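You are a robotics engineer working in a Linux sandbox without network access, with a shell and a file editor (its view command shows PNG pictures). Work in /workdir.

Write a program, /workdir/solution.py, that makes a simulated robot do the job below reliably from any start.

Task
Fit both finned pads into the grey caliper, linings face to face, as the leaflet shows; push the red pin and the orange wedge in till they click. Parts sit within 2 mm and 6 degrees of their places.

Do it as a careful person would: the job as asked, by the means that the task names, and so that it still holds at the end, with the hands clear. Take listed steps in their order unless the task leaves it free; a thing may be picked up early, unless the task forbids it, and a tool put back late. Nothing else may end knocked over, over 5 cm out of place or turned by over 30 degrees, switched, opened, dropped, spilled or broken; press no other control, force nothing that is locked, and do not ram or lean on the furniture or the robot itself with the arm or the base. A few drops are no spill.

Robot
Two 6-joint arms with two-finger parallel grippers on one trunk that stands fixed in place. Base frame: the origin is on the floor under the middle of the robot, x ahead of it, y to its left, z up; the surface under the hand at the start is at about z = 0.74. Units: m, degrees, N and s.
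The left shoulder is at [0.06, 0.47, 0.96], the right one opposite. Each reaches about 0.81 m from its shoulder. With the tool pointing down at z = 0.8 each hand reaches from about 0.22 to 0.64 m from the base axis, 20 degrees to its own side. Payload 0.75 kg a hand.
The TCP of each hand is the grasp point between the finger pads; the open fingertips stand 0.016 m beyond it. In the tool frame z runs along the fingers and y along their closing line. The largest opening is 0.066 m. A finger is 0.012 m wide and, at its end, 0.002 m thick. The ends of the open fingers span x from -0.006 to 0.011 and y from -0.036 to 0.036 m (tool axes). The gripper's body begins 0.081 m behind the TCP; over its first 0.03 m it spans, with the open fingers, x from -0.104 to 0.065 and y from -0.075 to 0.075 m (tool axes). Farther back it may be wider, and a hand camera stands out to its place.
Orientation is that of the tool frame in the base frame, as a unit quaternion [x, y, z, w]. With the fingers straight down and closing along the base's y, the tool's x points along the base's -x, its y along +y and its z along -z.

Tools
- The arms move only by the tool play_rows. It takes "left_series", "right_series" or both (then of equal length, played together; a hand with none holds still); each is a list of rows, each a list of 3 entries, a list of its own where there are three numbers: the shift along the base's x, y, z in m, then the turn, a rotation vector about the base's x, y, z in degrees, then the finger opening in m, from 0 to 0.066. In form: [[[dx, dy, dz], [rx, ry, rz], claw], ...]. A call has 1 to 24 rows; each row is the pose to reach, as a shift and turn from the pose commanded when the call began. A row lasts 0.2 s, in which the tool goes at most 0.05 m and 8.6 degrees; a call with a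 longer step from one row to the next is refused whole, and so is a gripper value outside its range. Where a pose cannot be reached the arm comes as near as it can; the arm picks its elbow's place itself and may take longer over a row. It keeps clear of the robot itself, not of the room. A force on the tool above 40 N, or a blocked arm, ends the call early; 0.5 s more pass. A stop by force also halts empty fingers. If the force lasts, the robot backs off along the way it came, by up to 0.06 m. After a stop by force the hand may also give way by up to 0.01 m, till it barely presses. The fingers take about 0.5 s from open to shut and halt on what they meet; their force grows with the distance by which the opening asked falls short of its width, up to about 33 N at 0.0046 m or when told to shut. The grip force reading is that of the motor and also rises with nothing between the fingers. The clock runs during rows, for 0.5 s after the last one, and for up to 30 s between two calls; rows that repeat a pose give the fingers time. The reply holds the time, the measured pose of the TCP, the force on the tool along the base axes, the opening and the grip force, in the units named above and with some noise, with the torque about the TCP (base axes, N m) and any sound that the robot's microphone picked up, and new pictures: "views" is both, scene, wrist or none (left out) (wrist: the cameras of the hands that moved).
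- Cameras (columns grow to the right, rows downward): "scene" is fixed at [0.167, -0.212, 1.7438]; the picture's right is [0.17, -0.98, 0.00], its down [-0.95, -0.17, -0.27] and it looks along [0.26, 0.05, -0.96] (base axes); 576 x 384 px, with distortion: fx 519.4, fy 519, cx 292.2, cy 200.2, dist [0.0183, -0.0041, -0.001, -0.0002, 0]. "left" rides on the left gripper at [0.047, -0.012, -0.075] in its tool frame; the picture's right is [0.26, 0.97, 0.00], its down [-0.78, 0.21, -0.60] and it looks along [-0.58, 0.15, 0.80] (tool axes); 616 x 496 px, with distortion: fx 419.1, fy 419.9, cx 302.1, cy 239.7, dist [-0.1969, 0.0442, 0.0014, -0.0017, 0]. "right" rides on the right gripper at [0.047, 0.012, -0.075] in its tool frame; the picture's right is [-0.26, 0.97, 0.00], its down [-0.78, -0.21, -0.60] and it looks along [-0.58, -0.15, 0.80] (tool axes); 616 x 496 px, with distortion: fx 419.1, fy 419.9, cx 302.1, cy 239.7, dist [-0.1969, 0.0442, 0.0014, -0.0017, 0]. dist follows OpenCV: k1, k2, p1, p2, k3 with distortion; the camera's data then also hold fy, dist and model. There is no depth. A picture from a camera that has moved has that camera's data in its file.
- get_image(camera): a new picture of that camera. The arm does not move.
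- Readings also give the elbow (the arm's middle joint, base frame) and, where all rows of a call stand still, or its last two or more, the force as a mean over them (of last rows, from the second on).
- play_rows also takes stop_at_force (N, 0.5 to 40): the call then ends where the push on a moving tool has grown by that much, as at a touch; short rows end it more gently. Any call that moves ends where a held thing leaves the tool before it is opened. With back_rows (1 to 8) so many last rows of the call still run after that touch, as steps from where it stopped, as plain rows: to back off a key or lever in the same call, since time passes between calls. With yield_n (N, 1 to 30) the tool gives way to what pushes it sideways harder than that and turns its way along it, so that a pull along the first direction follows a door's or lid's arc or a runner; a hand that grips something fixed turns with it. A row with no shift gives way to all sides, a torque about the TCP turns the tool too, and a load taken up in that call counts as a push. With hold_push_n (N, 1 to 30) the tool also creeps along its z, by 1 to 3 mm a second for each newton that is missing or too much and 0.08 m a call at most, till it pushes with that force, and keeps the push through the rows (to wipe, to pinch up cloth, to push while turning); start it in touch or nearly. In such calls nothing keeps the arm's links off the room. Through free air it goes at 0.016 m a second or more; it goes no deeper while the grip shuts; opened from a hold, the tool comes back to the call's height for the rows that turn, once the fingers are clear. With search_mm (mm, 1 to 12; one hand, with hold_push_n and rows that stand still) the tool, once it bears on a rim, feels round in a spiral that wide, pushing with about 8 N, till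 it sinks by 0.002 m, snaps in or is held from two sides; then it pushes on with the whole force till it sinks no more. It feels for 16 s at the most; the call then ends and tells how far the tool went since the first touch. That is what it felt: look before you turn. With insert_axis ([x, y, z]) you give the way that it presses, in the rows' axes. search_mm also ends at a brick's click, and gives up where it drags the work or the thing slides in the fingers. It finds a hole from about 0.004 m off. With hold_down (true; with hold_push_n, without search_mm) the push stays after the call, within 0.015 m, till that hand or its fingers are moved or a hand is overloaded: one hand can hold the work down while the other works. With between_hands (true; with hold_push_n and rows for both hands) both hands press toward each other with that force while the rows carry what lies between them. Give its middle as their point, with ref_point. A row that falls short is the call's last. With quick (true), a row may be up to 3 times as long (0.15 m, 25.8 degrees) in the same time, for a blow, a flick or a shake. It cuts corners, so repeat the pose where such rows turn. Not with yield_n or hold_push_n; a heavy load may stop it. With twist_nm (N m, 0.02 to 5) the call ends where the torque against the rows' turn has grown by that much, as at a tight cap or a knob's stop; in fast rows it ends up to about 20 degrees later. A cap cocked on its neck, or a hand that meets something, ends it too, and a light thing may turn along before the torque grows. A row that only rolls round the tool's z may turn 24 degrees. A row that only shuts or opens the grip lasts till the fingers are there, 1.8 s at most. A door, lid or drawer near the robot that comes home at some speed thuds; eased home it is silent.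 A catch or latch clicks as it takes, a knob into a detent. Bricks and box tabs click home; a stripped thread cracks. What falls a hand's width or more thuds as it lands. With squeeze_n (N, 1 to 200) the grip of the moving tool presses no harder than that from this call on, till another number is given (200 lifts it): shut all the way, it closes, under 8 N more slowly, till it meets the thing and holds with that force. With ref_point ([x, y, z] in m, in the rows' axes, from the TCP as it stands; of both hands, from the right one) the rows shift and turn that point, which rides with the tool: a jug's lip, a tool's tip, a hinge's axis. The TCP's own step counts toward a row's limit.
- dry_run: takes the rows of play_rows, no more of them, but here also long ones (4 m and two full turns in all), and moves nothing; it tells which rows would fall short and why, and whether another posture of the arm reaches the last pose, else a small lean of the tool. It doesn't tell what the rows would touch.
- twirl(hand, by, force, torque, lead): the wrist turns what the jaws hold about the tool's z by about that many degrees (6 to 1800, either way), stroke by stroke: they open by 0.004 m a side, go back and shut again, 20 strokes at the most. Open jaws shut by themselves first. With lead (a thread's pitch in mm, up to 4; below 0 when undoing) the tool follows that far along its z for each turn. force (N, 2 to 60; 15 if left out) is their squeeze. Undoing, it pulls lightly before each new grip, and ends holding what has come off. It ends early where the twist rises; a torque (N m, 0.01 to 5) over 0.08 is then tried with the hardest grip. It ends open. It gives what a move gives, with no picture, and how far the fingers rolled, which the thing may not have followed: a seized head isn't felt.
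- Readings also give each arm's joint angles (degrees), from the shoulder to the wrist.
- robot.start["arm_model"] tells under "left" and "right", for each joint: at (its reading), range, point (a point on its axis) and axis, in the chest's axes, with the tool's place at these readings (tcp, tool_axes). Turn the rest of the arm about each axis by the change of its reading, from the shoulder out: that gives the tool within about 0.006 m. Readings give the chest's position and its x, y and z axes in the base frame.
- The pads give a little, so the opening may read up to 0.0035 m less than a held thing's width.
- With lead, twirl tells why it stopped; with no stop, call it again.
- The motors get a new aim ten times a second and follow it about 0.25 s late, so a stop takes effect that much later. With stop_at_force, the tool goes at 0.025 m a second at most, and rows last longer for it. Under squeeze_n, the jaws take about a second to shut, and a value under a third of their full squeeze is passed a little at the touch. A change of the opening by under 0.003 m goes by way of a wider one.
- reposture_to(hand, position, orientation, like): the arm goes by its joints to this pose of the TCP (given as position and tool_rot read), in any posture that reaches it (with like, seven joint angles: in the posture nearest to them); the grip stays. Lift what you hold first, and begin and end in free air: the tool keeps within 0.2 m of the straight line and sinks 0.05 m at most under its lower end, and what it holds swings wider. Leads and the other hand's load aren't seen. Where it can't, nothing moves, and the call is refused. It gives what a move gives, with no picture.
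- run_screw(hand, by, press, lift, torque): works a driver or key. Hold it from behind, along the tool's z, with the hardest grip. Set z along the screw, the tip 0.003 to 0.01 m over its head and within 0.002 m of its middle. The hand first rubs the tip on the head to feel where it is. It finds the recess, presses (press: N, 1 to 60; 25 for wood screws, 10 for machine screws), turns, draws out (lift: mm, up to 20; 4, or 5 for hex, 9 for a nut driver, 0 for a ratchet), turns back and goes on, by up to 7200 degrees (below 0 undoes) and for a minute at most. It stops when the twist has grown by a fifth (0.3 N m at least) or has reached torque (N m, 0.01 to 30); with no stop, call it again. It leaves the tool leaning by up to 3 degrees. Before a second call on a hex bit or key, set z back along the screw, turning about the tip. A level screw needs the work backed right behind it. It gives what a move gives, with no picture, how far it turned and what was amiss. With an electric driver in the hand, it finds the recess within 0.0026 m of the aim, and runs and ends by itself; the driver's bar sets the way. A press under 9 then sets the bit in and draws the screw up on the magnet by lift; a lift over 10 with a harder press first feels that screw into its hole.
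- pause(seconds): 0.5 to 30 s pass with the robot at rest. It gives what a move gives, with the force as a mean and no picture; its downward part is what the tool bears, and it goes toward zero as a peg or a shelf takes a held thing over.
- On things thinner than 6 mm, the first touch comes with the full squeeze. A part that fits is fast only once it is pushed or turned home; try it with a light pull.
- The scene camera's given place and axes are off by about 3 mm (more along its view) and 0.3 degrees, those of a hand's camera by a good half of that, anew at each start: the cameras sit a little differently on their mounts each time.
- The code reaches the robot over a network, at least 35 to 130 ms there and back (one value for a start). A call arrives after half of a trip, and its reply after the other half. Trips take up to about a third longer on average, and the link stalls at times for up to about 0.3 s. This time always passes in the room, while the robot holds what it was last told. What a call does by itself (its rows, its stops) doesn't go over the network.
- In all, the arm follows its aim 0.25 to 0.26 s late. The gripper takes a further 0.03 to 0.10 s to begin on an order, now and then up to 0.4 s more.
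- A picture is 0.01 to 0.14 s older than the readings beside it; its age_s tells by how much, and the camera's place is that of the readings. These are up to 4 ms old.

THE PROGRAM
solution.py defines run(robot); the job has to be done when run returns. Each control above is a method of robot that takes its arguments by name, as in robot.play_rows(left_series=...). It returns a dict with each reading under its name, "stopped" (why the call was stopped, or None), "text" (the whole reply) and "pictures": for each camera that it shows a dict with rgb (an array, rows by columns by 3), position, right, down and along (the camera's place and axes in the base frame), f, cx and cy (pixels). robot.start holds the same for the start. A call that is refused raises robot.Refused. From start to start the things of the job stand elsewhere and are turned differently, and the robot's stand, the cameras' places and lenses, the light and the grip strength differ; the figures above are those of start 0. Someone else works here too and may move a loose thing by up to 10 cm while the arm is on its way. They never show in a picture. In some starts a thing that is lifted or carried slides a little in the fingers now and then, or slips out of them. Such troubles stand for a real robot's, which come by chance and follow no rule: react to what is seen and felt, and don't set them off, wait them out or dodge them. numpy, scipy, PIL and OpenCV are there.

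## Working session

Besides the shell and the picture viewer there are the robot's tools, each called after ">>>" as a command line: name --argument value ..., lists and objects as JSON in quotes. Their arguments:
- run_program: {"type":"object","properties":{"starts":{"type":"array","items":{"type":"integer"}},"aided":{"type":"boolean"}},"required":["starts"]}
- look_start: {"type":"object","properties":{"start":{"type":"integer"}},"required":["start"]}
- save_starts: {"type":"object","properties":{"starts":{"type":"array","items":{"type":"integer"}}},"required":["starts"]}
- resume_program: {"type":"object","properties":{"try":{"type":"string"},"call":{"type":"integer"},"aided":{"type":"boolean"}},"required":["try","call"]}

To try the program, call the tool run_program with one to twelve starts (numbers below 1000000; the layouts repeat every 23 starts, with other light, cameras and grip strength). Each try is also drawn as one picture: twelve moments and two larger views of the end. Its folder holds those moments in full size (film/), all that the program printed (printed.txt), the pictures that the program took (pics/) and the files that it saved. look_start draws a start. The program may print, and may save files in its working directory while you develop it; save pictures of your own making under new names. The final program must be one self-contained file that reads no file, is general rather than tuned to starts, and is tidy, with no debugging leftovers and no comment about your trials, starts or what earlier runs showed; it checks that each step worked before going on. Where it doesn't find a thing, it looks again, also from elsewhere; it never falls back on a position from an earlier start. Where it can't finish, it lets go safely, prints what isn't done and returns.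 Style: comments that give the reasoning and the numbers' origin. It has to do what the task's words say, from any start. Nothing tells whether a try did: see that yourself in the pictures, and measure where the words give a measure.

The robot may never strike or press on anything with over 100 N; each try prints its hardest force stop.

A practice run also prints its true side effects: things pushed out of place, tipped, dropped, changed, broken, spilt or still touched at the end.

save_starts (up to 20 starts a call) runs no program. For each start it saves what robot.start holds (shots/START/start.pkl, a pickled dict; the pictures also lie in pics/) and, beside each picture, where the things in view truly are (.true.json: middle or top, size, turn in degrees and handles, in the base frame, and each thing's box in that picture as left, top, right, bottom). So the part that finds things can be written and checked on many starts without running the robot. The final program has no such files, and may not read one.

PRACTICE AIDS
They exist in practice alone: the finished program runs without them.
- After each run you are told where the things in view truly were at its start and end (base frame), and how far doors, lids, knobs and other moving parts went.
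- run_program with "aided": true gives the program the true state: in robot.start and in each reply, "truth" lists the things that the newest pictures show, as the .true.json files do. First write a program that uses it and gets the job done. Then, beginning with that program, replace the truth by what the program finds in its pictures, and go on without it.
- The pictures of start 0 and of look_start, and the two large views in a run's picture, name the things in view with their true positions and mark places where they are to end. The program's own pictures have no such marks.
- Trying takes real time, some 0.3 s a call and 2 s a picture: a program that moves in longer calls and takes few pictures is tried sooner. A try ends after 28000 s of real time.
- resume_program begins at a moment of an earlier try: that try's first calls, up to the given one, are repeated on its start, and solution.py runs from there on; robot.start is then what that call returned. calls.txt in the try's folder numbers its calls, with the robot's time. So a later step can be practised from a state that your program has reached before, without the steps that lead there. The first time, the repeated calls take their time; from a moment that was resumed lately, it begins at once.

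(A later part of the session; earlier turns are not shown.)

```bash
cd /workdir && cat src/65* src/68* src/70*
```

```text
# ---------------------------------------------------------------- getting about


def strain(q):
    """How awkward a posture is: near a straight elbow or wrist, or near the end of a joint."""
    if q is None:
        return np.inf
    low, high = np.array([-90, -50, 58, -115, 25, -160]), np.array([90, 60, 150, 115, 108, 160])
    return float(np.sum(((q - np.clip(q, low, high)) / 10) ** 2))


def ranked(options, extra):
    """The feasible (cost, ...) options, best first; extra(...) adds the costs that are slow to reckon."""
    heap = sorted((cost, k, False) for k, (cost, *_) in enumerate(options))
    while heap and heap[0][0] < np.inf:
        cost, k, complete = heapq.heappop(heap)
        if complete:
            yield cost, *options[k][1:]
        else:
            heapq.heappush(heap, (cost + extra(*options[k][1:]), k, True))


def cheapest(options, extra):
    """The best option, empty if there is none, and its cost."""
    cost, *best = next(ranked(options, extra), [np.inf])
    return best, cost


class Cell(Sight):
    """Both arms among the things: takes pictures, and moves one arm at a time without touching."""

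    def __init__(self, robot):
        super().__init__(Belief())
        self.sounds = []  # a catch snaps or clicks as it takes, and pops as it lets go
        self.arms = right, left = [Arm(robot, name, self.belief, self.sounds) for name in ("right", "left")]
        right.other, left.other = left, right

    def obstacles(self, but=None):
        """Shapes and poses of all that stands in the way, the bench first."""
        things = [(t.shape, t.at) for t in self.things if t.known and t is not but and t.holder not in self.arms]
        return [(shape, self.caliper.at) for shape in SURROUNDINGS if self.caliper.known] + things

    def load(self, arm):
        return next((part for part in self.parts if part.holder is arm), None)

    @staticmethod
    def room(T, opening, obstacles, enough, load=None):
        """How near a hand at T comes to anything, up to enough; its body keeps 5 mm more."""
        for shape, at in hand_bodies(T, opening) + ([(load.shape, T @ load.unknown.value)] if load else []):
            spare = 5 * (shape is HAND)
            for other, there in obstacles:
                enough = apart(shape, at, other, there, enough + spare) - spare
                if enough < 0:
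                    return enough
        return enough

    def travel(self, arm, goal):
        """Go to a posture, directly or round what is in the way. An idle other arm parks first."""
        other = arm.other
        if goal is not arm.parked and not self.load(other) and np.abs(other.q - other.parked).max() > 8:
            self.travel(other, other.parked)
        route = self.route(arm, goal)
        if not route:
            raise Trouble(f"there is no free way for the {arm.name} arm")
        arm.follow([np.array(b) for a, b in zip(route, route[1:]) if a != b] or [goal])

    def route(self, arm, goal):
        """Postures from the present one to the goal: out of the one place, across, and into the other."""
        obstacles, load = self.obstacles() + arm.other.bodies, self.load(arm)

        def room(q):
            return self.room(arm.tool(q), max(arm.width, arm.opening), obstacles, 20, load)

        def height(q):
            return place(arm.tool(q), [TIPS, *HAND.corners])[:, 2].min() - BENCH

        def shortfall(q):
            """The arm cuts corners and sags by some mm, and loose things, up to 67 mm tall, may have
            been moved: only near its ends should a way be tight or low."""
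            gone = arm.tool(q)[:3, 3] - ends
            far, aside, free = np.linalg.norm(gone, axis=1), np.linalg.norm(gone[:, :2], axis=1), room(q)
            refused = far.min() > 25 and not (allowed(q) and hands_clear(arm.tool(q), arm.other.at))
            if refused or free < min(6, *(tightest + far / 20)):
                return np.inf
            return max(min(20, *(tightest + far / 5)) - free, (min(75, *(lowest + aside / 2)) - height(q)) / 4, 0)

        @functools.cache
        def risk(a, b):
            way, worst = between(np.array(a), np.array(b), 15, 8), 0
            for q in way[::3] + way[1::3] + way[2::3]:
                if worst < np.inf:
                    worst = max(worst, shortfall(q))
            return worst

        def risks(*route):
            legs = list(zip(route, route[1:]))
            outer = risk(*legs[0]) + risk(*legs[-1])
            return outer if outer == np.inf else 20 * (outer + sum(risk(*leg) for leg in legs[1:-1]))

        def exits(q):
            T = arm.tool(q)
            steps = [up * Z for up in (40, 90, 150)]
            steps += [70 * way + up * Z for way in (-T[:3, 2], -X, Y, -Y) for up in (20, 90)]
            return [tuple(q)] + [tuple(arm.nearest(shift(step) @ T)) for step in steps]

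        ends = np.array([arm.tool(q)[:3, 3] for q in (arm.q, goal)])
        tightest, lowest = np.transpose([(min(room(q), 10) - 1, height(q) - 10) for q in (arm.q, goal)])
        routes = [(tuple(arm.q), out, *via, back, tuple(goal))
                  for out, via, back in itertools.product(exits(arm.q), ([], [tuple(arm.parked)]), exits(goal))]
        return cheapest([(sum(map(norm, np.diff(route, axis=0))), *route) for route in routes], risks)[0]

    def look(self, arm, q):
        arm.opening = WIDE
        self.travel(arm, q)
        return arm.take_up(arm.picture())

    def look_at(self, thing, distance, arms, earlier=(), side=None, busy=()):
        """A picture that shows much of a thing: from that side, or from above but unlike earlier ones.

        The other hand is about to work at the busy poses."""
        point, spots, options = thing.middle, place(thing.at, thing.shape.points[::10]), []
        faces = unit(1 / (thing.shape.high - thing.shape.low))  # how large it looks along its three axes
        tilts = [np.eye(3)] + [turn(tilt * rz(way) @ X) for tilt in (18, 36, 52, 66, 78) for way in range(0, 360, 20)]
        for arm, tilt, roll, back in itertools.product(arms, tilts, range(0, 360, 30), (0, 35, 75) if busy else (0,)):
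            # The point is to lie 12 degrees above the picture's middle, clear of the fingers.
            camera = pose(tilt @ rz(roll) @ rx(180), point) @ pose(rx(-12), -(distance + back) * Z)
            q = arm.solve(camera @ inv(arm.mount))
            if q is not None:
                edge_on = 6 * max(0.5 - np.abs(tilt[:, 2] @ thing.at[:3, :3]) @ faces, 0)
                aside = angle(tilt[:, 2], Z) / 40 + edge_on if side is None else (angle(tilt[:, 2], side) / 20) ** 2
                alike = sum(max(0, 45 - angle(tilt[:, 2], view.at[:3, 3] - point)) / 15
                            + max(0, 90 - norm(q - view.q)) / 45 for view in earlier)
                options.append((strain(q) / 2 + aside + norm(q - arm.q) / 200 + alike + back / 35, arm, q))

        def hindrance(arm, q):
            hand = arm.other.bodies if busy else []
            if not all(hands_clear(arm.tool(q), T) for T in busy) or self.room(arm.tool(q), WIDE, self.obstacles() + hand, 25) < 25:
                return np.inf
            eye = arm.camera(q)[:3, 3]
            return 6 * np.any([shape.hides(place(inv(at), spots), place(inv(at), eye))
                               for shape, at in [(SURROUNDINGS[0], self.caliper.at)] + self.others(thing) + hand], 0).mean()

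        best, _ = cheapest(options, hindrance)
        if not best:
            raise Trouble(f"no hand gets a view of the {thing.name}")
        return self.look(*best)

    def see_fixtures(self, view, near):
        """Learn from the caliper and the boards near a point; a board that should show and doesn't is lost."""
        for fixture, reach in ((self.caliper, 170), (self.pin_board, 110), (self.pad_board, 110)):
            outline = Outline(view, fixture.shape, fixture.at, self.others(fixture))
            if fixture.known and norm(fixture.middle - near) < reach and outline.weight.sum() > 0.35 * outline.hidden:
                if fixture is self.caliper:
                    self.see(view, fixture)
                else:
                    fixture.loosen((0.5, 0.5, 0), (0, 0, 0.3))
                    fixture.lost = not self.see(view, fixture)

    def watch(self, arm, thing, view=None):
        """A picture from where the hand is; learns from what stands near, and then from the thing."""
        view = view or arm.take_up(arm.picture())
        self.see_fixtures(view, thing.middle)
        fit = self.see(view, thing)
        if not fit and thing.holder is arm.other:  # it may have swung far in the fingers
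            thing.put(arm.other.at @ inv(thing.grip.tool), (2, 0.5, 2), (10, 3, 3), arm.other, thing.grip.point)
            fit = self.see(view, thing)
        return fit
# ---------------------------------------------------------------- finding things


class Search(Cell):
    """Looks over the bench for the caliper, the boards and the loose parts."""

    def __init__(self, robot):
        super().__init__(robot)
        self.rounds = 0
        self.empty = []  # spots at which a close look showed nothing

    def overviews(self, arm):
        """Postures that show the bench's whole depth on an arm's side from 360 mm, each round others."""
        x, dy, slant = [(420, 0, 14), (450, -40, 24), (385, 35, 6)][self.rounds % 3]
        for y in np.add((290, 170, 50) if arm.side > 0 else (-230, -130, -30), dy):
            across = rx(-arm.side * max(230 - arm.side * y, 0) / 13)  # spares the elbow its full stretch
            camera = pose(across @ ry(-slant) @ rz(90) @ rx(180), [x, y, BENCH]) @ shift(-360 * Z)
            yield arm.nearest(camera @ inv(arm.mount))

    def survey(self):
        """Look over the bench with both hands and find all that isn't fitted yet."""
        views = []
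        for arm in self.arms:
            arm.opening, own = WIDE, []
            for q in self.overviews(arm):
                self.travel(arm, q)
                own.append(arm.picture())
            if not self.caliper.known:
                arm.find_mount(own)
            views += [arm.take_up(view) for view in own]
        self.rounds += 1
        loose = [thing for thing in (*self.boards, self.wedge, self.pin, *self.pads) if not thing.holder]
        if not self.caliper.known:
            views += self.calibrate(views)
        elif not all(thing.known for thing in loose):
            views += self.round_caliper((250, 250))
        for view in views:
            view.at = view.arm.camera(view.q)
        self.find_leaflet(views[:6])
        for thing in loose:
            thing.known = False
        for thing in loose:
            if thing in self.boards:
                self.find_board(thing, views[:6])
            elif not self.find_on_board(thing, views):
                self.find_loose(thing, views)

    def calibrate(self, views):
        """Find the caliper and let both arms learn their errors from it."""
        fits = [fit for view in views for fit in self.candidates(view, self.caliper, (380, -220), (580, 230))[:1]]
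        fits = sorted([fit for fit in fits if fit.merit > self.SURE], key=lambda fit: -fit.merit)
        if not fits:
            raise Trouble("the caliper is not to be seen")
        seen = [(fit.view, inv(fit.view.at) @ fit.at) for fit in fits]
        # It is bolted flat to the bench, which gives the arms their level and height.
        T = fits[0].at
        self.caliper.put(pose(rz(heading(T[:, 0])), [*T[:2, 3], BENCH]), (25, 25, 1.5), (0.15, 0.15, 6), pivot=0 * Z)
        for view, T in seen:
            self.see(view, self.caliper, [view.arm.camera(view.q) @ T])
        return self.round_caliper((330, 270, 270))

    def round_caliper(self, distances):
        """Pictures of the caliper from all sides, which also show what lies in its shadow."""
        views, spot = [], self.caliper.at[:2, 3]
        for arm, distance in itertools.product(self.arms[::-1], distances):
            view = self.look_at(self.caliper, distance, [arm], [view for view in views if view.arm is arm])
            views.append(view)
            if not self.see(view, self.caliper):
                self.see(view, self.caliper, [fit.at for fit in self.candidates(view, self.caliper, spot - 75, spot + 75)])
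        return views

    def anywhere(self, thing, views):
        """Fits of a thing between the bench's edge, the leaflet and the neighbouring jobs."""
        spot = self.caliper.at[:2, 3]
        return [fit for view in views for fit in self.candidates(view, thing, spot - [250, 340], spot + [150, 360])]

    def find_board(self, board, views):
        fit = max(self.anywhere(board, views), key=lambda fit: fit.merit)
        board.put(pose(rz(heading(fit.at[:, 0])), [*fit.at[:2, 3], BENCH]), (4, 4, 0.3), (0.2, 0.2, 2))
        board.known = bool(self.see(fit.view, board))

    def find_on_board(self, part, views):
        """Whether the pin lies on the two rests of its board, or the wedge stands in its holder."""
        homes = {PIN: ([-35, -21, 26], (2, 2, 0.5), 2), WEDGE: ([35, 0, 12], 0.7, (3, 2, 2))}
        if part.shape in homes and self.pin_board.known:
            spot, *doubts = homes[part.shape]
            part.put(self.pin_board.at @ shift(spot), *doubts)
            views = sorted(views, key=lambda view: -Outline(view, part.shape, part.at, self.others(part)).weight.sum())
            part.known = self.weight(part, part.at) > 0.5 and any(self.see(view, part) for view in views[:3])
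        return part.known

    def weight(self, part, T):
        return 0.6 ** sum(norm(place(T, part.shape.middle) - spot) < 15 for spot in self.empty)

    def find_loose(self, part, views):
        """Its likeliest place on the bench or on top of the caliper; a close look has the last word."""
        spot = self.caliper.at[:2, 3]
        fits = self.anywhere(part, views)
        fits += [fit for view in views[6:] for fit in self.candidates(view, part, spot - 25, spot + 25, 102)]
        taken = [other.middle for other in self.parts if other.known and other.shape is part.shape]
        fits = [fit for fit in fits if all(norm((place(fit.at, part.shape.middle) - spot)[:2]) > 18 for spot in taken)]
        fit = max(fits, key=lambda fit: fit.merit * self.weight(part, fit.at))
        if fit.merit > self.SURE / 2:
            part.put(self.resting(part, fit), (2, 2, 0.7), 8)

    def inspect(self, part):
        """Two close pictures from different sides; of the poses that either suggests, both must agree on one."""
        views, spot, height = [], part.middle[:2], 102 * (part.middle[2] > BENCH + 70)
        for _ in range(2):
            views.append(self.look_at(part, 190, self.arms, views))
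            self.see_fixtures(views[-1], part.middle)
        guesses = [part.at] + [self.resting(part, fit) for view in views
                               for fit in self.candidates(view, part, spot - 25, spot + 25, height)[:3]]
        rated = []
        for T in guesses:
            first = Fit(views[0], part.shape, T, part.doubt(T, 2, 4), 6, self.others(part))
            doubt = 4 * np.linalg.inv(first.firm) + spread(1, 0.5)
            second = Fit(views[1], part.shape, first.at, doubt, 6, self.others(part))
            rated.append(((first.merit + second.merit) / 2, second.at))
        merit, T = max(rated, key=lambda item: item[0])
        if merit < 0.8 * self.SURE:
            self.empty.append(part.middle)
            part.known = False
            return False
        part.put(T, 1.5, 3)
        for view in views:
            self.see(view, part)
        return True
# ---------------------------------------------------------------- taking and laying down

STAND_OFF = 40  # from so far back along the fingers the camera has a part in full view


def leaning(lean):
    """Tool axes that close along x and lean from straight down towards y, the camera uppermost."""
    return rx(-lean) @ rz(-90 if lean > 0 else 90) @ rx(180)


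class Grip:
    """The tool's axes in a part's, round a point of the part that the tips pass by one of the depths."""

    def __init__(self, point, width, axes, depths, cost):
        self.point, self.width, self.axes, self.depths, self.cost = np.array(point, float), width, axes, depths, cost
        self.tool = self.at(depths[0])

    def at(self, depth):
        return pose(self.axes, self.point) @ shift(depth * Z - TIPS)


# A pad is fitted by the ends of its fins and the wedge by the edges of its tab: both then hang in
# the camera's sight between the fingers. The pin is held by its head. A little skew spares the
# elbow its full stretch at a far caliper.
FITTING_GRIPS = {
    PAD: [Grip((0, -3.3, 33.2), 28, leaning(side * lean) @ rx(skew), (2.6, 1.3, 0),
               ((lean - 60) / 30) ** 2 + abs(skew) / 6)
          for side in (1, -1) for lean in range(20, 101, 8) for skew in (0, 6, -6, 11, -11)],
    PIN: [Grip((0, 4, 0), 8, ry(roll) @ leaning(-lean) @ rz(180), (1.5, 0.3, -0.8),
               ((lean - 38) / 15) ** 2 + (roll / 25) ** 2)
          for lean in range(10, 53, 7) for roll in (0, 15, -15, 30, -30)],
    WEDGE: [Grip((0, 0, 47), 27.6, leaning(side * lean) @ rx(skew), (3, 1, -0.7),
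                 ((lean - 45) / 20) ** 2 + abs(skew) / 5)
            for side in (1, -1) for lean in range(10, 91, 8) for skew in (0, 6, -6, 11, -11, 16, -16)],
}

# Grips that only serve to get a part out of a tight spot: at any lean, with the camera on either
# side, and a pad also by the ends of its plate or from end to end.
LEANS = [(lean, skew, flip) for lean in range(-60, 61, 10) for skew in (0, 8, -8, 15, -15) for flip in (0, 180)]


def any_way(point, width, uprights, depths, cost):
    """Grips from all round each of the part's turns that stand for upright."""
    return [Grip(point, width, upright @ leaning(lean) @ rx(skew) @ rz(flip), depths,
                 cost + (lean / 40) ** 2 + (skew * width / 250) ** 2 + abs(skew) / 15)
            for upright in uprights for lean, skew, flip in LEANS]


RESCUE_GRIPS = {
    PAD: any_way((0, -3.3, 33.2), 28, (rx(-76), rx(96)), (2.6, 1.3, 0), 0)
    + any_way((0, 0, 9), 36, (rx(-76), rx(96)), (3, 2, 1), 2)
    + any_way((0, -3.3, 20), 39.5, (rx(-76) @ rz(90), rx(96) @ rz(90)), (2.4, 1.7, 1), 2),
    PIN: any_way((0, 4.5, 0), 8, [np.eye(3)], (2, 0.6, -0.8), 0),
    WEDGE: any_way((0, 0, 47), 27.6, (rx(-90), rx(0), rx(90)), (3, 1, -0.7), 0),
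}


class Hands(Search):
    """Takes the small parts and lays them down."""

    @staticmethod
    def reach_cost(arm, T, grip):
        """The strain of taking a part that lies at T."""
        cost = strain(arm.solve(T @ grip.tool)) if T[2] @ grip.tool[:, 2] < -0.3 else np.inf
        return cost if cost == np.inf else max(cost, strain(arm.solve(T @ grip.tool @ shift(-STAND_OFF * Z))))

    def way_in(self, part, T, grip, spare=0.5):
        """The depth and opening at which the fingers best get round a part at T, and how tight that is."""
        bench, *rest = self.obstacles(part)

        def tightness(depth, opening):
            tool, room = T @ grip.at(depth), 5
            low = self.room(tool, opening, [bench], 0.5)
            if low < spare:
                return np.inf
            for back, width in ((0, opening), (0, grip.width), (8, opening), (22, opening), (STAND_OFF, opening)):
                room = self.room(tool @ shift(-back * Z), width, rest, room)
                if room < spare:
                    return np.inf
            return 3 / max(room, 0.5) - 0.6 + 10 * (0.5 - min(room, low))

        return cheapest([((grip.depths[0] - depth) / 2.5 + (5.5 - play) / 2, depth, grip.width + 2 * play)
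                         for depth in grip.depths for play in (5.5, 2.5)], tightness)

    def take(self, part, arm, grip):
        """Close in on a part, looking twice on the way, and grip it."""
        arm.opening = max(grip.width + 11, 45)
        self.travel(arm, arm.nearest(part.at @ grip.tool @ shift(-STAND_OFF * Z)))
        part.loosen((1, 1, 0.2), 1)
        for back in (12, 0):
            part.known = bool(self.watch(arm, part))
            if not part.known:
                raise Trouble(f"the {part.name} is no longer where it was")
            if back and any(board.lost for board in self.boards):
                raise Trouble("a board is no longer where it was")
            way, _ = self.way_in(part, part.at, grip, spare=0)
            if not way:
                raise Trouble(f"there is no room for the fingers at the {part.name}")
            depth, arm.opening = way
            arm.settle(part.at @ grip.at(depth - back), 1 + back / 8)
        arm.grip(0)
        # The fingers centre it and square it up, but it may turn about their closing line.
        part.put(part.at, 0.8, (6 if part is self.pin else 3, 2, 2), arm, grip.point)
        part.grip = grip
        self.check_hold(arm)

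    def check_hold(self, arm):
        """The fingers' pads give by up to 3.5 mm; any narrower, and they hold nothing."""
        part = self.load(arm)
        if not part.grip.width - 4.5 < arm.width < part.grip.width + 4:
            part.holder, part.known = None, False
            raise Trouble(f"the {arm.name} hand does not hold the {part.name}")

    def free_places(self, part, poses=None):
        """Its stances, or these poses, at spots on the bench before the robot that are clear of everything."""
        _, *rest = self.obstacles(part)
        front = self.caliper.at[0, 3] - 205  # 50 mm from the bench's edge
        spots = np.array([(x, y, BENCH + 3) for x in np.arange(front, 500, 20) for y in range(-240, 241, 20)])
        free = np.min([shape.distance(place(inv(at), spots)) for shape, at in rest], axis=0)
        chosen = []
        for k in np.argsort(np.hypot(spots[:, 0] - 300, 1.5 * spots[:, 1]) - 5 * np.minimum(free, 50)):
            if free[k] > 0.5 * part.shape.size + 10 and all(norm(spots[k] - other) > 35 for other in chosen):
                chosen.append(spots[k])
        return [shift(spot - 3 * Z) @ stance for spot in chosen[:12] for stance in poses or part.stances[::2]]

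    def drop(self, part, T, tool, width):
        """From how high above T the fingers, at this pose in the part's axes, can let it go."""
        obstacles = self.obstacles(part)
        for height in (0.5, 2, 3.5, 5):
            at = shift(height * Z) @ T @ tool
            if self.room(at, width + 8, obstacles[:1], 1) > 0.5:
                free = all(self.room(at @ shift(-back * Z), width + 8, obstacles[1:], 4) > 3 for back in (0, 30))
                return height if free else np.inf
        return np.inf

    def lay_down(self, arm, wish=None):
        """Lay what the hand holds on the bench, as near to the wished pose as its hold allows."""
        part = self.load(arm)
        self.watch(arm, part)
        tool, lying = inv(part.unknown.value), self.free_places(part) + ([] if wish is None else [wish])
        wish = part.at if wish is None else wish
        # Where the hand can't turn it flat, it is stood on the bench as it hangs.
        for places in (lying, self.free_places(part, grounded(part.shape, [part.at[:3, :3]], range(0, 360, 30)))):
            best, _ = cheapest([(strain(arm.solve(T @ tool)) + norm(gap(T, wish)) / 10, T) for T in places],
                               lambda T: self.drop(part, T, tool, arm.width))
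            if best:
                break
        else:
            raise Trouble(f"there is nowhere to lay the {part.name} down")
        goal = shift(self.drop(part, best[0], tool, arm.width) * Z) @ best[0] @ tool
        self.travel(arm, arm.nearest(shift(25 * Z) @ goal))
        self.check_hold(arm)
        arm.settle(shift(6 * Z) @ goal, 2)
        arm.glide(goal, 2, force=0 * Z)
        part.put(best[0], 2, 4)
        self.let_go(arm)

    @staticmethod
    def let_go(arm):
        """Open by 4 mm a side and draw the fingers back along themselves."""
        arm.grip(min(arm.width + 9, WIDE))
        arm.follow(arm.line(arm.at @ shift(-30 * Z), 5, arm.nearest), force=0 * Z)
```

>>> run_program --starts '[47,49,50,51,52,54,57,60,61,65,66,67]'

```text
start 47: the simulator could not run this start; take another

start 49: the program ran to its end; ended at 670 s after 264 calls; force stops 0; side effects: none; picture: runs/024_start49/film.png
truly, at the start (base frame, m): finned pad middle [0.382, 0.003, 0.743], turned -125.0 degrees; finned pad middle [0.423, 0.094, 0.743], turned 121.0 degrees; pad pin middle [0.332, -0.153, 0.766], turned -2.0 degrees; transport wedge middle [0.398, -0.177, 0.779], turned -106.0 degrees; pad board middle [0.361, 0.08, 0.752], turned -70.0 degrees; bar end stopper middle [0.35, 0.292, 0.768], turned -90.0 degrees; pin board middle [0.365, -0.166, 0.754], turned -106.0 degrees; chain box middle [0.325, -0.38, 0.754], turned -2.0 degrees; address label middle [0.49, -0.44, 0.815], turned -90.0 degrees; lock collar middle [0.35, 0.354, 0.772], turned 2.0 degrees; cleat box middle [0.31, -0.46, 0.753], turned 3.0 degrees; brake leaflet middle [0.645, 0.013, 0.873], turned -98.0 degrees; label feeder middle [0.516, -0.44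, 0.777], turned -90.0 degrees; right grip rest middle [0.35, 0.41, 0.756], turned -90.0 degrees; sealant bottle middle [0.285, -0.535, 0.777], turned -90.0 degrees; flanged grip middle [0.35, 0.447, 0.772], turned -3.0 degrees
truly, at the end (base frame, m): finned pad middle [0.45, -0.077, 0.834], turned -90.0 degrees; finned pad middle [0.45, -0.063, 0.834], turned 90.0 degrees; pad pin middle [0.45, -0.077, 0.837], turned -175.0 degrees; transport wedge middle [0.45, -0.07, 0.847], turned -90.0 degrees; lock collar middle [0.35, 0.354, 0.772], turned 2.0 degrees; bar end stopper middle [0.35, 0.292, 0.768], turned -90.0 degrees; chain box middle [0.325, -0.38, 0.754], turned -2.0 degrees; flanged grip middle [0.35, 0.447, 0.772], turned -3.0 degrees; right grip rest middle [0.35, 0.41, 0.756], turned -90.0 degrees; cleat box middle [0.31, -0.46, 0.753], turned 3.0 degrees; address label middle [0.49, -0.44, 0.815], turned -90.0 degrees; sealant bottle middle [0.285, -0.535, 0.777], turned -90.0 degrees; pin board middle [0.362, -0.167, 0.754], turned -107.0 degrees; rim tape roll middle [0.37, -0.535, 0.753], turned -90.0 degrees; label feeder middle [0.516, -0.44, 0.777], turned -90.0 degrees; pad board middle [0.361, 0.08, 0.752], turned -70.0 degrees
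truly, parts that move: shipping carton left bottom flap turns from 90 (shut) to 0 (open) degrees: 0 at the start, 0 to 0 on the way, 0 at the end
Both pads, the pin and the wedge are fitted.

start 50: the simulator could not run this start; take another

start 51: the program did not end by itself; ended at 65 s after 28 calls; force stops 0; side effects: none; picture: runs/024_start51/film.png
truly, at the start (base frame, m): finned pad middle [0.328, 0.058, 0.743], turned 118.0 degrees; finned pad middle [0.509, 0.05, 0.743], turned -51.0 degrees; pad pin middle [0.367, -0.245, 0.766], turned 4.0 degrees; transport wedge middle [0.435, -0.262, 0.779], turned -100.0 degrees; address label middle [0.49, -0.44, 0.815], turned -90.0 degrees; pin board middle [0.401, -0.255, 0.754], turned -100.0 degrees; chain box middle [0.325, -0.38, 0.754], turned -2.0 degrees; label feeder middle [0.516, -0.44, 0.777], turned -90.0 degrees; pad board middle [0.4, 0.065, 0.752], turned -90.0 degrees; cleat box middle [0.31, -0.46, 0.753], turned 3.0 degrees; rim tape roll middle [0.37, -0.535, 0.753], turned -90.0 degrees; sealant bottle middle [0.285, -0.535, 0.777], turned -90.0 degrees; bar end stopper middle [0.35, 0.292, 0.768], turned -90.0 degrees; brake leaflet middle [0.651, -0.076, 0.873], turned -96.0 degrees; lock collar middle [0.35, 0.353, 0.772], turned 2.0 degrees
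truly, at the end (base frame, m): finned pad middle [0.328, 0.058, 0.743], turned 118.0 degrees; finned pad middle [0.509, 0.05, 0.743], turned -51.0 degrees; pad pin middle [0.367, -0.245, 0.766], turned 4.0 degrees; transport wedge middle [0.435, -0.262, 0.779], turned -100.0 degrees; pin board middle [0.401, -0.255, 0.754], turned -100.0 degrees; brake leaflet middle [0.651, -0.076, 0.873], turned -96.0 degrees; address label middle [0.49, -0.44, 0.815], turned -90.0 degrees; chain box middle [0.325, -0.38, 0.754], turned -2.0 degrees; label feeder middle [0.516, -0.44, 0.777], turned -90.0 degrees; lock collar middle [0.35, 0.353, 0.772], turned 2.0 degrees; bar end stopper middle [0.35, 0.292, 0.768], turned -90.0 degrees; flanged grip middle [0.35, 0.447, 0.772], turned -3.0 degrees; right grip rest middle [0.35, 0.41, 0.756], turned -90.0 degrees; cleat box middle [0.31, -0.46, 0.753], turned 3.0 degrees; pad board middle [0.4, 0.065, 0.752], turned -90.0 degrees; rim tape roll middle [0.37, -0.535, 0.753], turned -90.0 degrees
truly, parts that move: shipping carton left bottom flap turns from 90 (shut) to 0 (open) degrees: 0 at the start, 0 to 0 on the way, 0 at the end

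start 52: the simulator could not run this start; take another

start 54: the simulator could not run this start; take another

start 57: the simulator could not run this start; take another

start 60: the simulator could not run this start; take another

start 61: the simulator could not run this start; take another

start 65: the simulator could not run this start; take another

start 66: the simulator could not run this start; take another

start 67: the program did not end by itself; ended at 74 s after 31 calls; force stops 0; side effects: none; picture: runs/024_start67/film.png
truly, at the start (base frame, m): finned pad middle [0.36, 0.047, 0.743], turned 156.0 degrees; finned pad middle [0.528, -0.077, 0.743], turned -85.0 degrees; pad pin middle [0.312, -0.055, 0.766], turned -15.0 degrees; transport wedge middle [0.371, -0.093, 0.779], turned -119.0 degrees; pad board middle [0.4, 0.215, 0.752], turned -90.0 degrees; pin board middle [0.341, -0.075, 0.754], turned -119.0 degrees; chain box middle [0.325, -0.23, 0.754], turned -2.0 degrees; address label middle [0.49, -0.29, 0.815], turned -90.0 degrees; cleat box middle [0.31, -0.31, 0.753], turned 3.0 degrees; label feeder middle [0.516, -0.29, 0.777], turned -90.0 degrees; sealant bottle middle [0.285, -0.385, 0.777], turned -90.0 degrees; bar end stopper middle [0.35, 0.442, 0.768], turned -90.0 degrees; rim tape roll middle [0.37, -0.385, 0.753], turned -90.0 degrees; brake leaflet middle [0.668, 0.095, 0.873], turned -91.0 degrees; lock collar middle [0.35, 0.504, 0.772], turned 2.0 degrees
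truly, at the end (base frame, m): finned pad middle [0.36, 0.047, 0.743], turned 156.0 degrees; finned pad middle [0.528, -0.077, 0.743], turned -85.0 degrees; pad pin middle [0.312, -0.055, 0.766], turned -15.0 degrees; transport wedge middle [0.371, -0.093, 0.779], turned -119.0 degrees; pin board middle [0.341, -0.075, 0.754], turned -119.0 degrees; chain box middle [0.325, -0.23, 0.754], turned -2.0 degrees; address label middle [0.49, -0.29, 0.815], turned -90.0 degrees; label feeder middle [0.516, -0.29, 0.777], turned -90.0 degrees; bar end stopper middle [0.35, 0.442, 0.768], turned -90.0 degrees; cleat box middle [0.31, -0.31, 0.753], turned 3.0 degrees; brake leaflet middle [0.668, 0.095, 0.873], turned -91.0 degrees; lock collar middle [0.35, 0.504, 0.772], turned 2.0 degrees; pad board middle [0.4, 0.215, 0.752], turned -90.0 degrees; rim tape roll middle [0.37, -0.385, 0.753], turned -90.0 degrees; sealant bottle middle [0.285, -0.385, 0.777], turned -90.0 degrees; right grip rest middle [0.35, 0.56, 0.756], turned -90.0 degrees
truly, parts that move: shipping carton left bottom flap turns from 90 (shut) to 0 (open) degrees: 0 at the start, 0 to 0 on the way, 0 at the end; shipping carton left wall turns from 90 (shut) to 0 (open) degrees: 2 at the start, 2 to 2 on the way, 2 at the end; shipping carton front bottom flap turns from 90 (shut) to 0 (open) degrees: 0 at the start, 0 to 0 on the way, 0 at the end
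```

```bash
cd /workdir; free -m; df -h /workdir /tmp | cat; ls -d runs/024*; for d in runs/024*; do echo $d; ls $d | head; tail -5 $d/printed.txt 2>/dev/null; tail -2 $d/calls.txt 2>/dev/null; done; du -sh runs; ps aux --sort=-rss | head
```

```text
               total        used        free      shared  buff/cache   available
Mem:            3984         357        3578          13         269        3627
Swap:              0           0           0
Filesystem      Size  Used Avail Use% Mounted on
/dev/vda        252G  4.8G   77G   6% /
/dev/vda        252G  4.8G   77G   6% /
runs/024_start47
runs/024_start49
runs/024_start50
runs/024_start51
runs/024_start52
runs/024_start54
runs/024_start57
runs/024_start60
runs/024_start61
runs/024_start65
runs/024_start66
runs/024_start67
runs/024_start47
pics
printed.txt
solution.py
runs/024_start49
calls.txt
film
film.png
log.pkl
pics
printed.txt
solution.py
trace.txt
Both pads, the pin and the wedge are fitted.
263 668.1 s play_rows
264 669.9 s play_rows
runs/024_start50
pics
printed.txt
solution.py
runs/024_start51
calls.txt
film
film.png
pics
printed.txt
solution.py
27 64.2 s play_rows
28 65.1 s play_rows
runs/024_start52
pics
printed.txt
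solution.py
runs/024_start54
pics
printed.txt
solution.py
runs/024_start57
pics
printed.txt
solution.py
runs/024_start60
pics
printed.txt
solution.py
runs/024_start61
pics
printed.txt
solution.py
runs/024_start65
pics
printed.txt
solution.py
runs/024_start66
pics
printed.txt
solution.py
runs/024_start67
calls.txt
film
film.png
pics
printed.txt
solution.py
30 73.5 s play_rows
31 74.3 s play_rows
3.3G	runs
USER       PID %CPU %MEM    VSZ   RSS TTY      STAT START   TIME COMMAND
root         1  0.4  0.3  67792 14872 ?        S<Ll 01:42   1:34 /process_api --firecracker-init --addr 0.0.0.0:2024 --max-ws-buffer-size 32768 --block-local-connections --log-vsock-port 5002 --control-vsock-port 5001 --listen-vsock-port 2024 --tcp-readiness-only --auth-required
agent    15226  0.0  0.1   7112  4164 ?        R    08:10   0:00 ps aux --sort=-rss
agent      445  0.0  0.0   6136  3392 ?        Ss   01:42   0:00 bash /dev/fd/3
agent    15169  0.0  0.0   6136  3384 ?        S    08:10   0:00 bash /dev/fd/3
agent    15227  0.0  0.0   7696  3252 ?        S    08:10   0:00 head
agent    15170  4.7  0.0   5876  3152 ?        S    08:10   0:00 bash /dev/fd/3
root         2  0.0  0.0      0     0 ?        S    01:42   0:00 [kthreadd]
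```

```bash
cd /workdir && for d in runs/024*; do echo $d $(ls $d/pics | wc -l) $(stat -c %y $d/pics | cut -c12-19) $(stat -c %y $d/solution.py | cut -c12-19) $(wc -c < $d/printed.txt); done; dmesg 2>/dev/null | tail -5; cat dev/hooks.py; tail -3 runs/024_start49/trace.txt
```

```text
runs/024_start47 30 07:48:06 07:46:57 0
runs/024_start49 160 08:09:52 07:47:31 45
runs/024_start50 30 07:51:35 07:47:15 0
runs/024_start51 30 07:48:08 07:46:58 0
runs/024_start52 30 07:51:35 07:47:13 0
runs/024_start54 30 07:48:04 07:46:55 0
runs/024_start57 30 07:51:35 07:47:33 0
runs/024_start60 30 07:51:35 07:47:34 0
runs/024_start61 30 07:51:35 07:47:17 0
runs/024_start65 30 07:48:12 07:46:56 0
runs/024_start66 30 07:51:35 07:47:13 0
runs/024_start67 30 07:51:35 07:47:31 0

# ================================================================ development hooks
import pickle as _pk, time as _time
np.set_printoptions(precision=2, suppress=True, linewidth=200)
class _Robot:
    def __init__(s, r):
        s.r = r; s.start = r.start; s.Refused = r.Refused; s.n = 0; s.log = [('start', {}, r.start)]; s.last = r.start; s.truth = r.start.get('truth')
    def __getattr__(s, name):
        def f(**k):
            d = getattr(s.r, name)(**k); s.n += 1; s.log.append((name, k, d)); s.last = d
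            if d.get('pictures'): s.truth = d.get('truth')
            extra = [l for l in d['text'].split('\n') if not l.startswith(('stops so', 'stopped', 'right joints', 't:', 'left_', 'right_', 'chest', 'left joints', 'right joints', 'pic')) and l.strip()]
            if extra: _say('!!', extra)
            return d
        return f
_R = [None]; _EXTRA = {}; _IMS = []
_TR = []; _print = print; _ECHO = [False]
def _say(*a):
    _TR.append('[%d %.0fs] ' % (_R[0].n, _R[0].last['t']) + ' '.join(map(str, a)))
    if _ECHO[0]: _print(_TR[-1])
_SAID = []
class _Enough(Exception): pass
def print(*a):
    _say('>>', *a)
    if a not in _SAID: _print(*a)
    _SAID.append(a)
    if _SAID.count(a) >= 4: _print('DEV STOP'); raise _Enough
def _draw(view, shape, T, others, label):
    o = Outline(view, shape, T, others); px = view.project(place(T, shape.corners))
    bx = np.r_[np.clip(px.min(0) - 25, 0, [560, 440]), np.clip(px.max(0) + 25, 50, view.free.shape[::-1])].astype(int)
    bx[2:] = np.maximum(bx[2:], bx[:2] + 50)
    s = min(300 / (bx[2] - bx[0]), 300 / (bx[3] - bx[1]))
    im = cv2.resize(view.rgb[bx[1]:bx[3], bx[0]:bx[2]], None, fx=s, fy=s, interpolation=cv2.INTER_CUBIC); im = (255 * np.clip(im / 255, 0, 1) ** .65).astype('uint8')
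    for p, w in zip(o.pixels, o.support()):
        cv2.circle(im, tuple(np.round(((p - bx[:2] + .5) * s - .5) * 8).astype(int)), 6, (0, 255, 0) if w > .3 else (255, 0, 255), -1, cv2.LINE_AA, 3)
    cv2.putText(im, '#%d ' % len(_IMS) + label, (2, 12), 0, .42, (255, 255, 0)); _IMS.append(im)
_SEES = []
def _state(j):
    hs = [None, j.caliper, *j.arms]
    return dict(values=[u.value for u in j.belief.unknowns], doubt=j.belief.doubt.copy(), things=[(t.known, hs.index(t.holder), t.grip and vars(t.grip)) for t in j.things],
                arms=[{k: getattr(a, k) for k in ('q', 'mount', 'width', 'opening')} for a in j.arms])
_travel = Cell.travel
def _travel2(self, arm, goal):
    _EXTRA.setdefault('travels', []).append(dict(n=_R[0].n, pre=_state(self), arm=self.arms.index(arm), goal=goal))
    return _travel(self, arm, goal)
Cell.travel = _travel2
_picture = Arm.picture
def _picture2(self):
    v = _picture(self); v.n = _R[0].n; return v
Arm.picture = _picture2
_see = Sight.see
def _see2(self, view, thing, *a, **k):
    before = inv(view.arm.camera(view.q)) @ thing.at
    pre = _state(self)
    f = _see(self, view, thing, *a, **k)
    after = inv(view.arm.camera(view.q)) @ thing.at; M = shift(thing.shape.middle)
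    _say('  see #%d' % len(_IMS), view.arm.name[0], thing.name, '%.2f n%d' % (f.score, f.count) if f else 'NOT SEEN', gap(view.at @ after @ M, view.at @ before @ M).round(1) if f else '')
    _SEES.append(dict(pre=pre, q=view.q, screens=[T for _, T in view.screens], n=view.n, arm=view.arm.name, thing=self.things.index(thing), cam=view.at, tool=view.arm.tool(view.q), width=view.width, at=thing.at, score=f.score if f else 0, held=thing.holder is view.arm, all=[t.at if t.known else None for t in self.things]))
    _draw(view, thing.shape, thing.at, self.others(thing), '[%d] %s %.2f' % (_R[0].n, thing.name, f.score if f else 0))
    return f
Sight.see = _see2
_follow = Arm.follow
_MOVES = []
def _follow2(self, path, *a, **k):
    q0 = self.q
    try: _follow(self, path, *a, **k)
    finally: _MOVES.append(dict(n=_R[0].n, arm=self.name, q0=q0, goal=path[-1], q=self.q, cmd=self.command, lag=self.lag.copy(), rows=len(path)))
Arm.follow = _follow2
def _wrap(cls, name):
    old = getattr(cls, name, None)
    if old is None: return
    def new(self, *a, **k):
        _say(name, *[getattr(x, 'name', None) or (x if isinstance(x, (int, float, str)) else '') for x in a]); return old(self, *a, **k)
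    setattr(cls, name, new)
for _n in 'survey inspect take lay_down insert press measure let_go'.split(): _wrap(Job, _n) if _n != 'let_go' else None
_offset = Job.entered
def _offset2(self, part, seat):
    r = _offset(self, part, seat); T = inv(self.caliper.at) @ part.at
    if not part.known or part.shape is not seat.shape or norm(T[:3, 3] - seat.point) > 70 or self.offset(part, seat)[2] > 90: return r
    _say('  entered', r, 'nose', (place(T, seat.nose) - seat.point - seat.nose).round(1), 'tail', (place(T, seat.tail * np.abs(seat.way)) - seat.point - seat.tail * np.abs(seat.way)).round(1))
    if _TR[-1] in _TR[-6:-1]: _TR.pop()
    return r
Job.entered = _offset2
_glide = Arm.glide
def _glide2(self, T, pace=6, force=None):
    a = self.at
    try: _glide(self, T, pace, force)
    except Stopped: _say('  STOPPED'); raise
    finally:
      if force is not None: _say('  push', gap(T, a)[:3].round(1), '%.0fN' % norm(force), 'miss', gap(self.at, T)[:3].round(1), 'F', _R[0].last[self.name + '_wrist_force'], 'w %.1f' % self.width, 'q2 %.0f' % self.q[2])
Arm.glide = _glide2
_look = Cell.look_at
def _look2(self, thing, *a, **k):
    v = _look(self, thing, *a, **k)
    if k.get('side') is not None: _say('  view from', v.arm.name[0], (v.at[:3, 3] - thing.middle).round(), 'q', v.q.round())
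    return v
Cell.look_at = _look2
_plan = Job.plan
def _plan2(self, parts, seat):
    _EXTRA.setdefault('worlds', []).append(dict(pre=_state(self), seat=self.seats.index(seat), parts=[self.things.index(p) for p in parts], at=[t.at if t.known else None for t in self.things], arms=[[u.value for u in a.unknowns] for a in self.arms]))
    t0 = _time.process_time(); r = _plan(self, parts, seat); g = r[2]
    _say('plan', seat.name, r[0].middle.round(), r[1].name, 'w%.0f lean %.0f skew %.0f' % (g.width, angle(g.axes[:, 2], -Z), 90 - angle(g.axes[:, 2], X)), 'relay' if r[3] is not None else '', '%.0fs' % (_time.process_time() - t0)); return r
Job.plan = _plan2
_run = run
def run(robot):
    _R[0] = r = _Robot(robot); t0 = _time.process_time()
    try: _run(r)
    except _Enough: pass
    finally:
        _say('end; cpu %.0fs' % (_time.process_time() - t0))
        if getattr(robot, 'offline', False) is not True:
            for n, k, d in r.log:
                for p in (d.get('pictures') or {}).values(): p['rgb'] = cv2.imencode('.png', np.asarray(p['rgb'], 'uint8'))[1]
            _pk.dump(dict(log=r.log, ims=[cv2.imencode('.jpg', i)[1] for i in _IMS], moves=_MOVES, sees=_SEES, extra=_EXTRA), open('log.pkl', 'wb'))
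            open('trace.txt', 'w').write('\n'.join(_TR) + '\n')
[262 663s]   entered True nose [0.4 0.2 0.2] tail [-0.3 -0.2  0.2]
[264 670s] >> Both pads, the pin and the wedge are fitted.
[264 670s] end; cpu 192s
```

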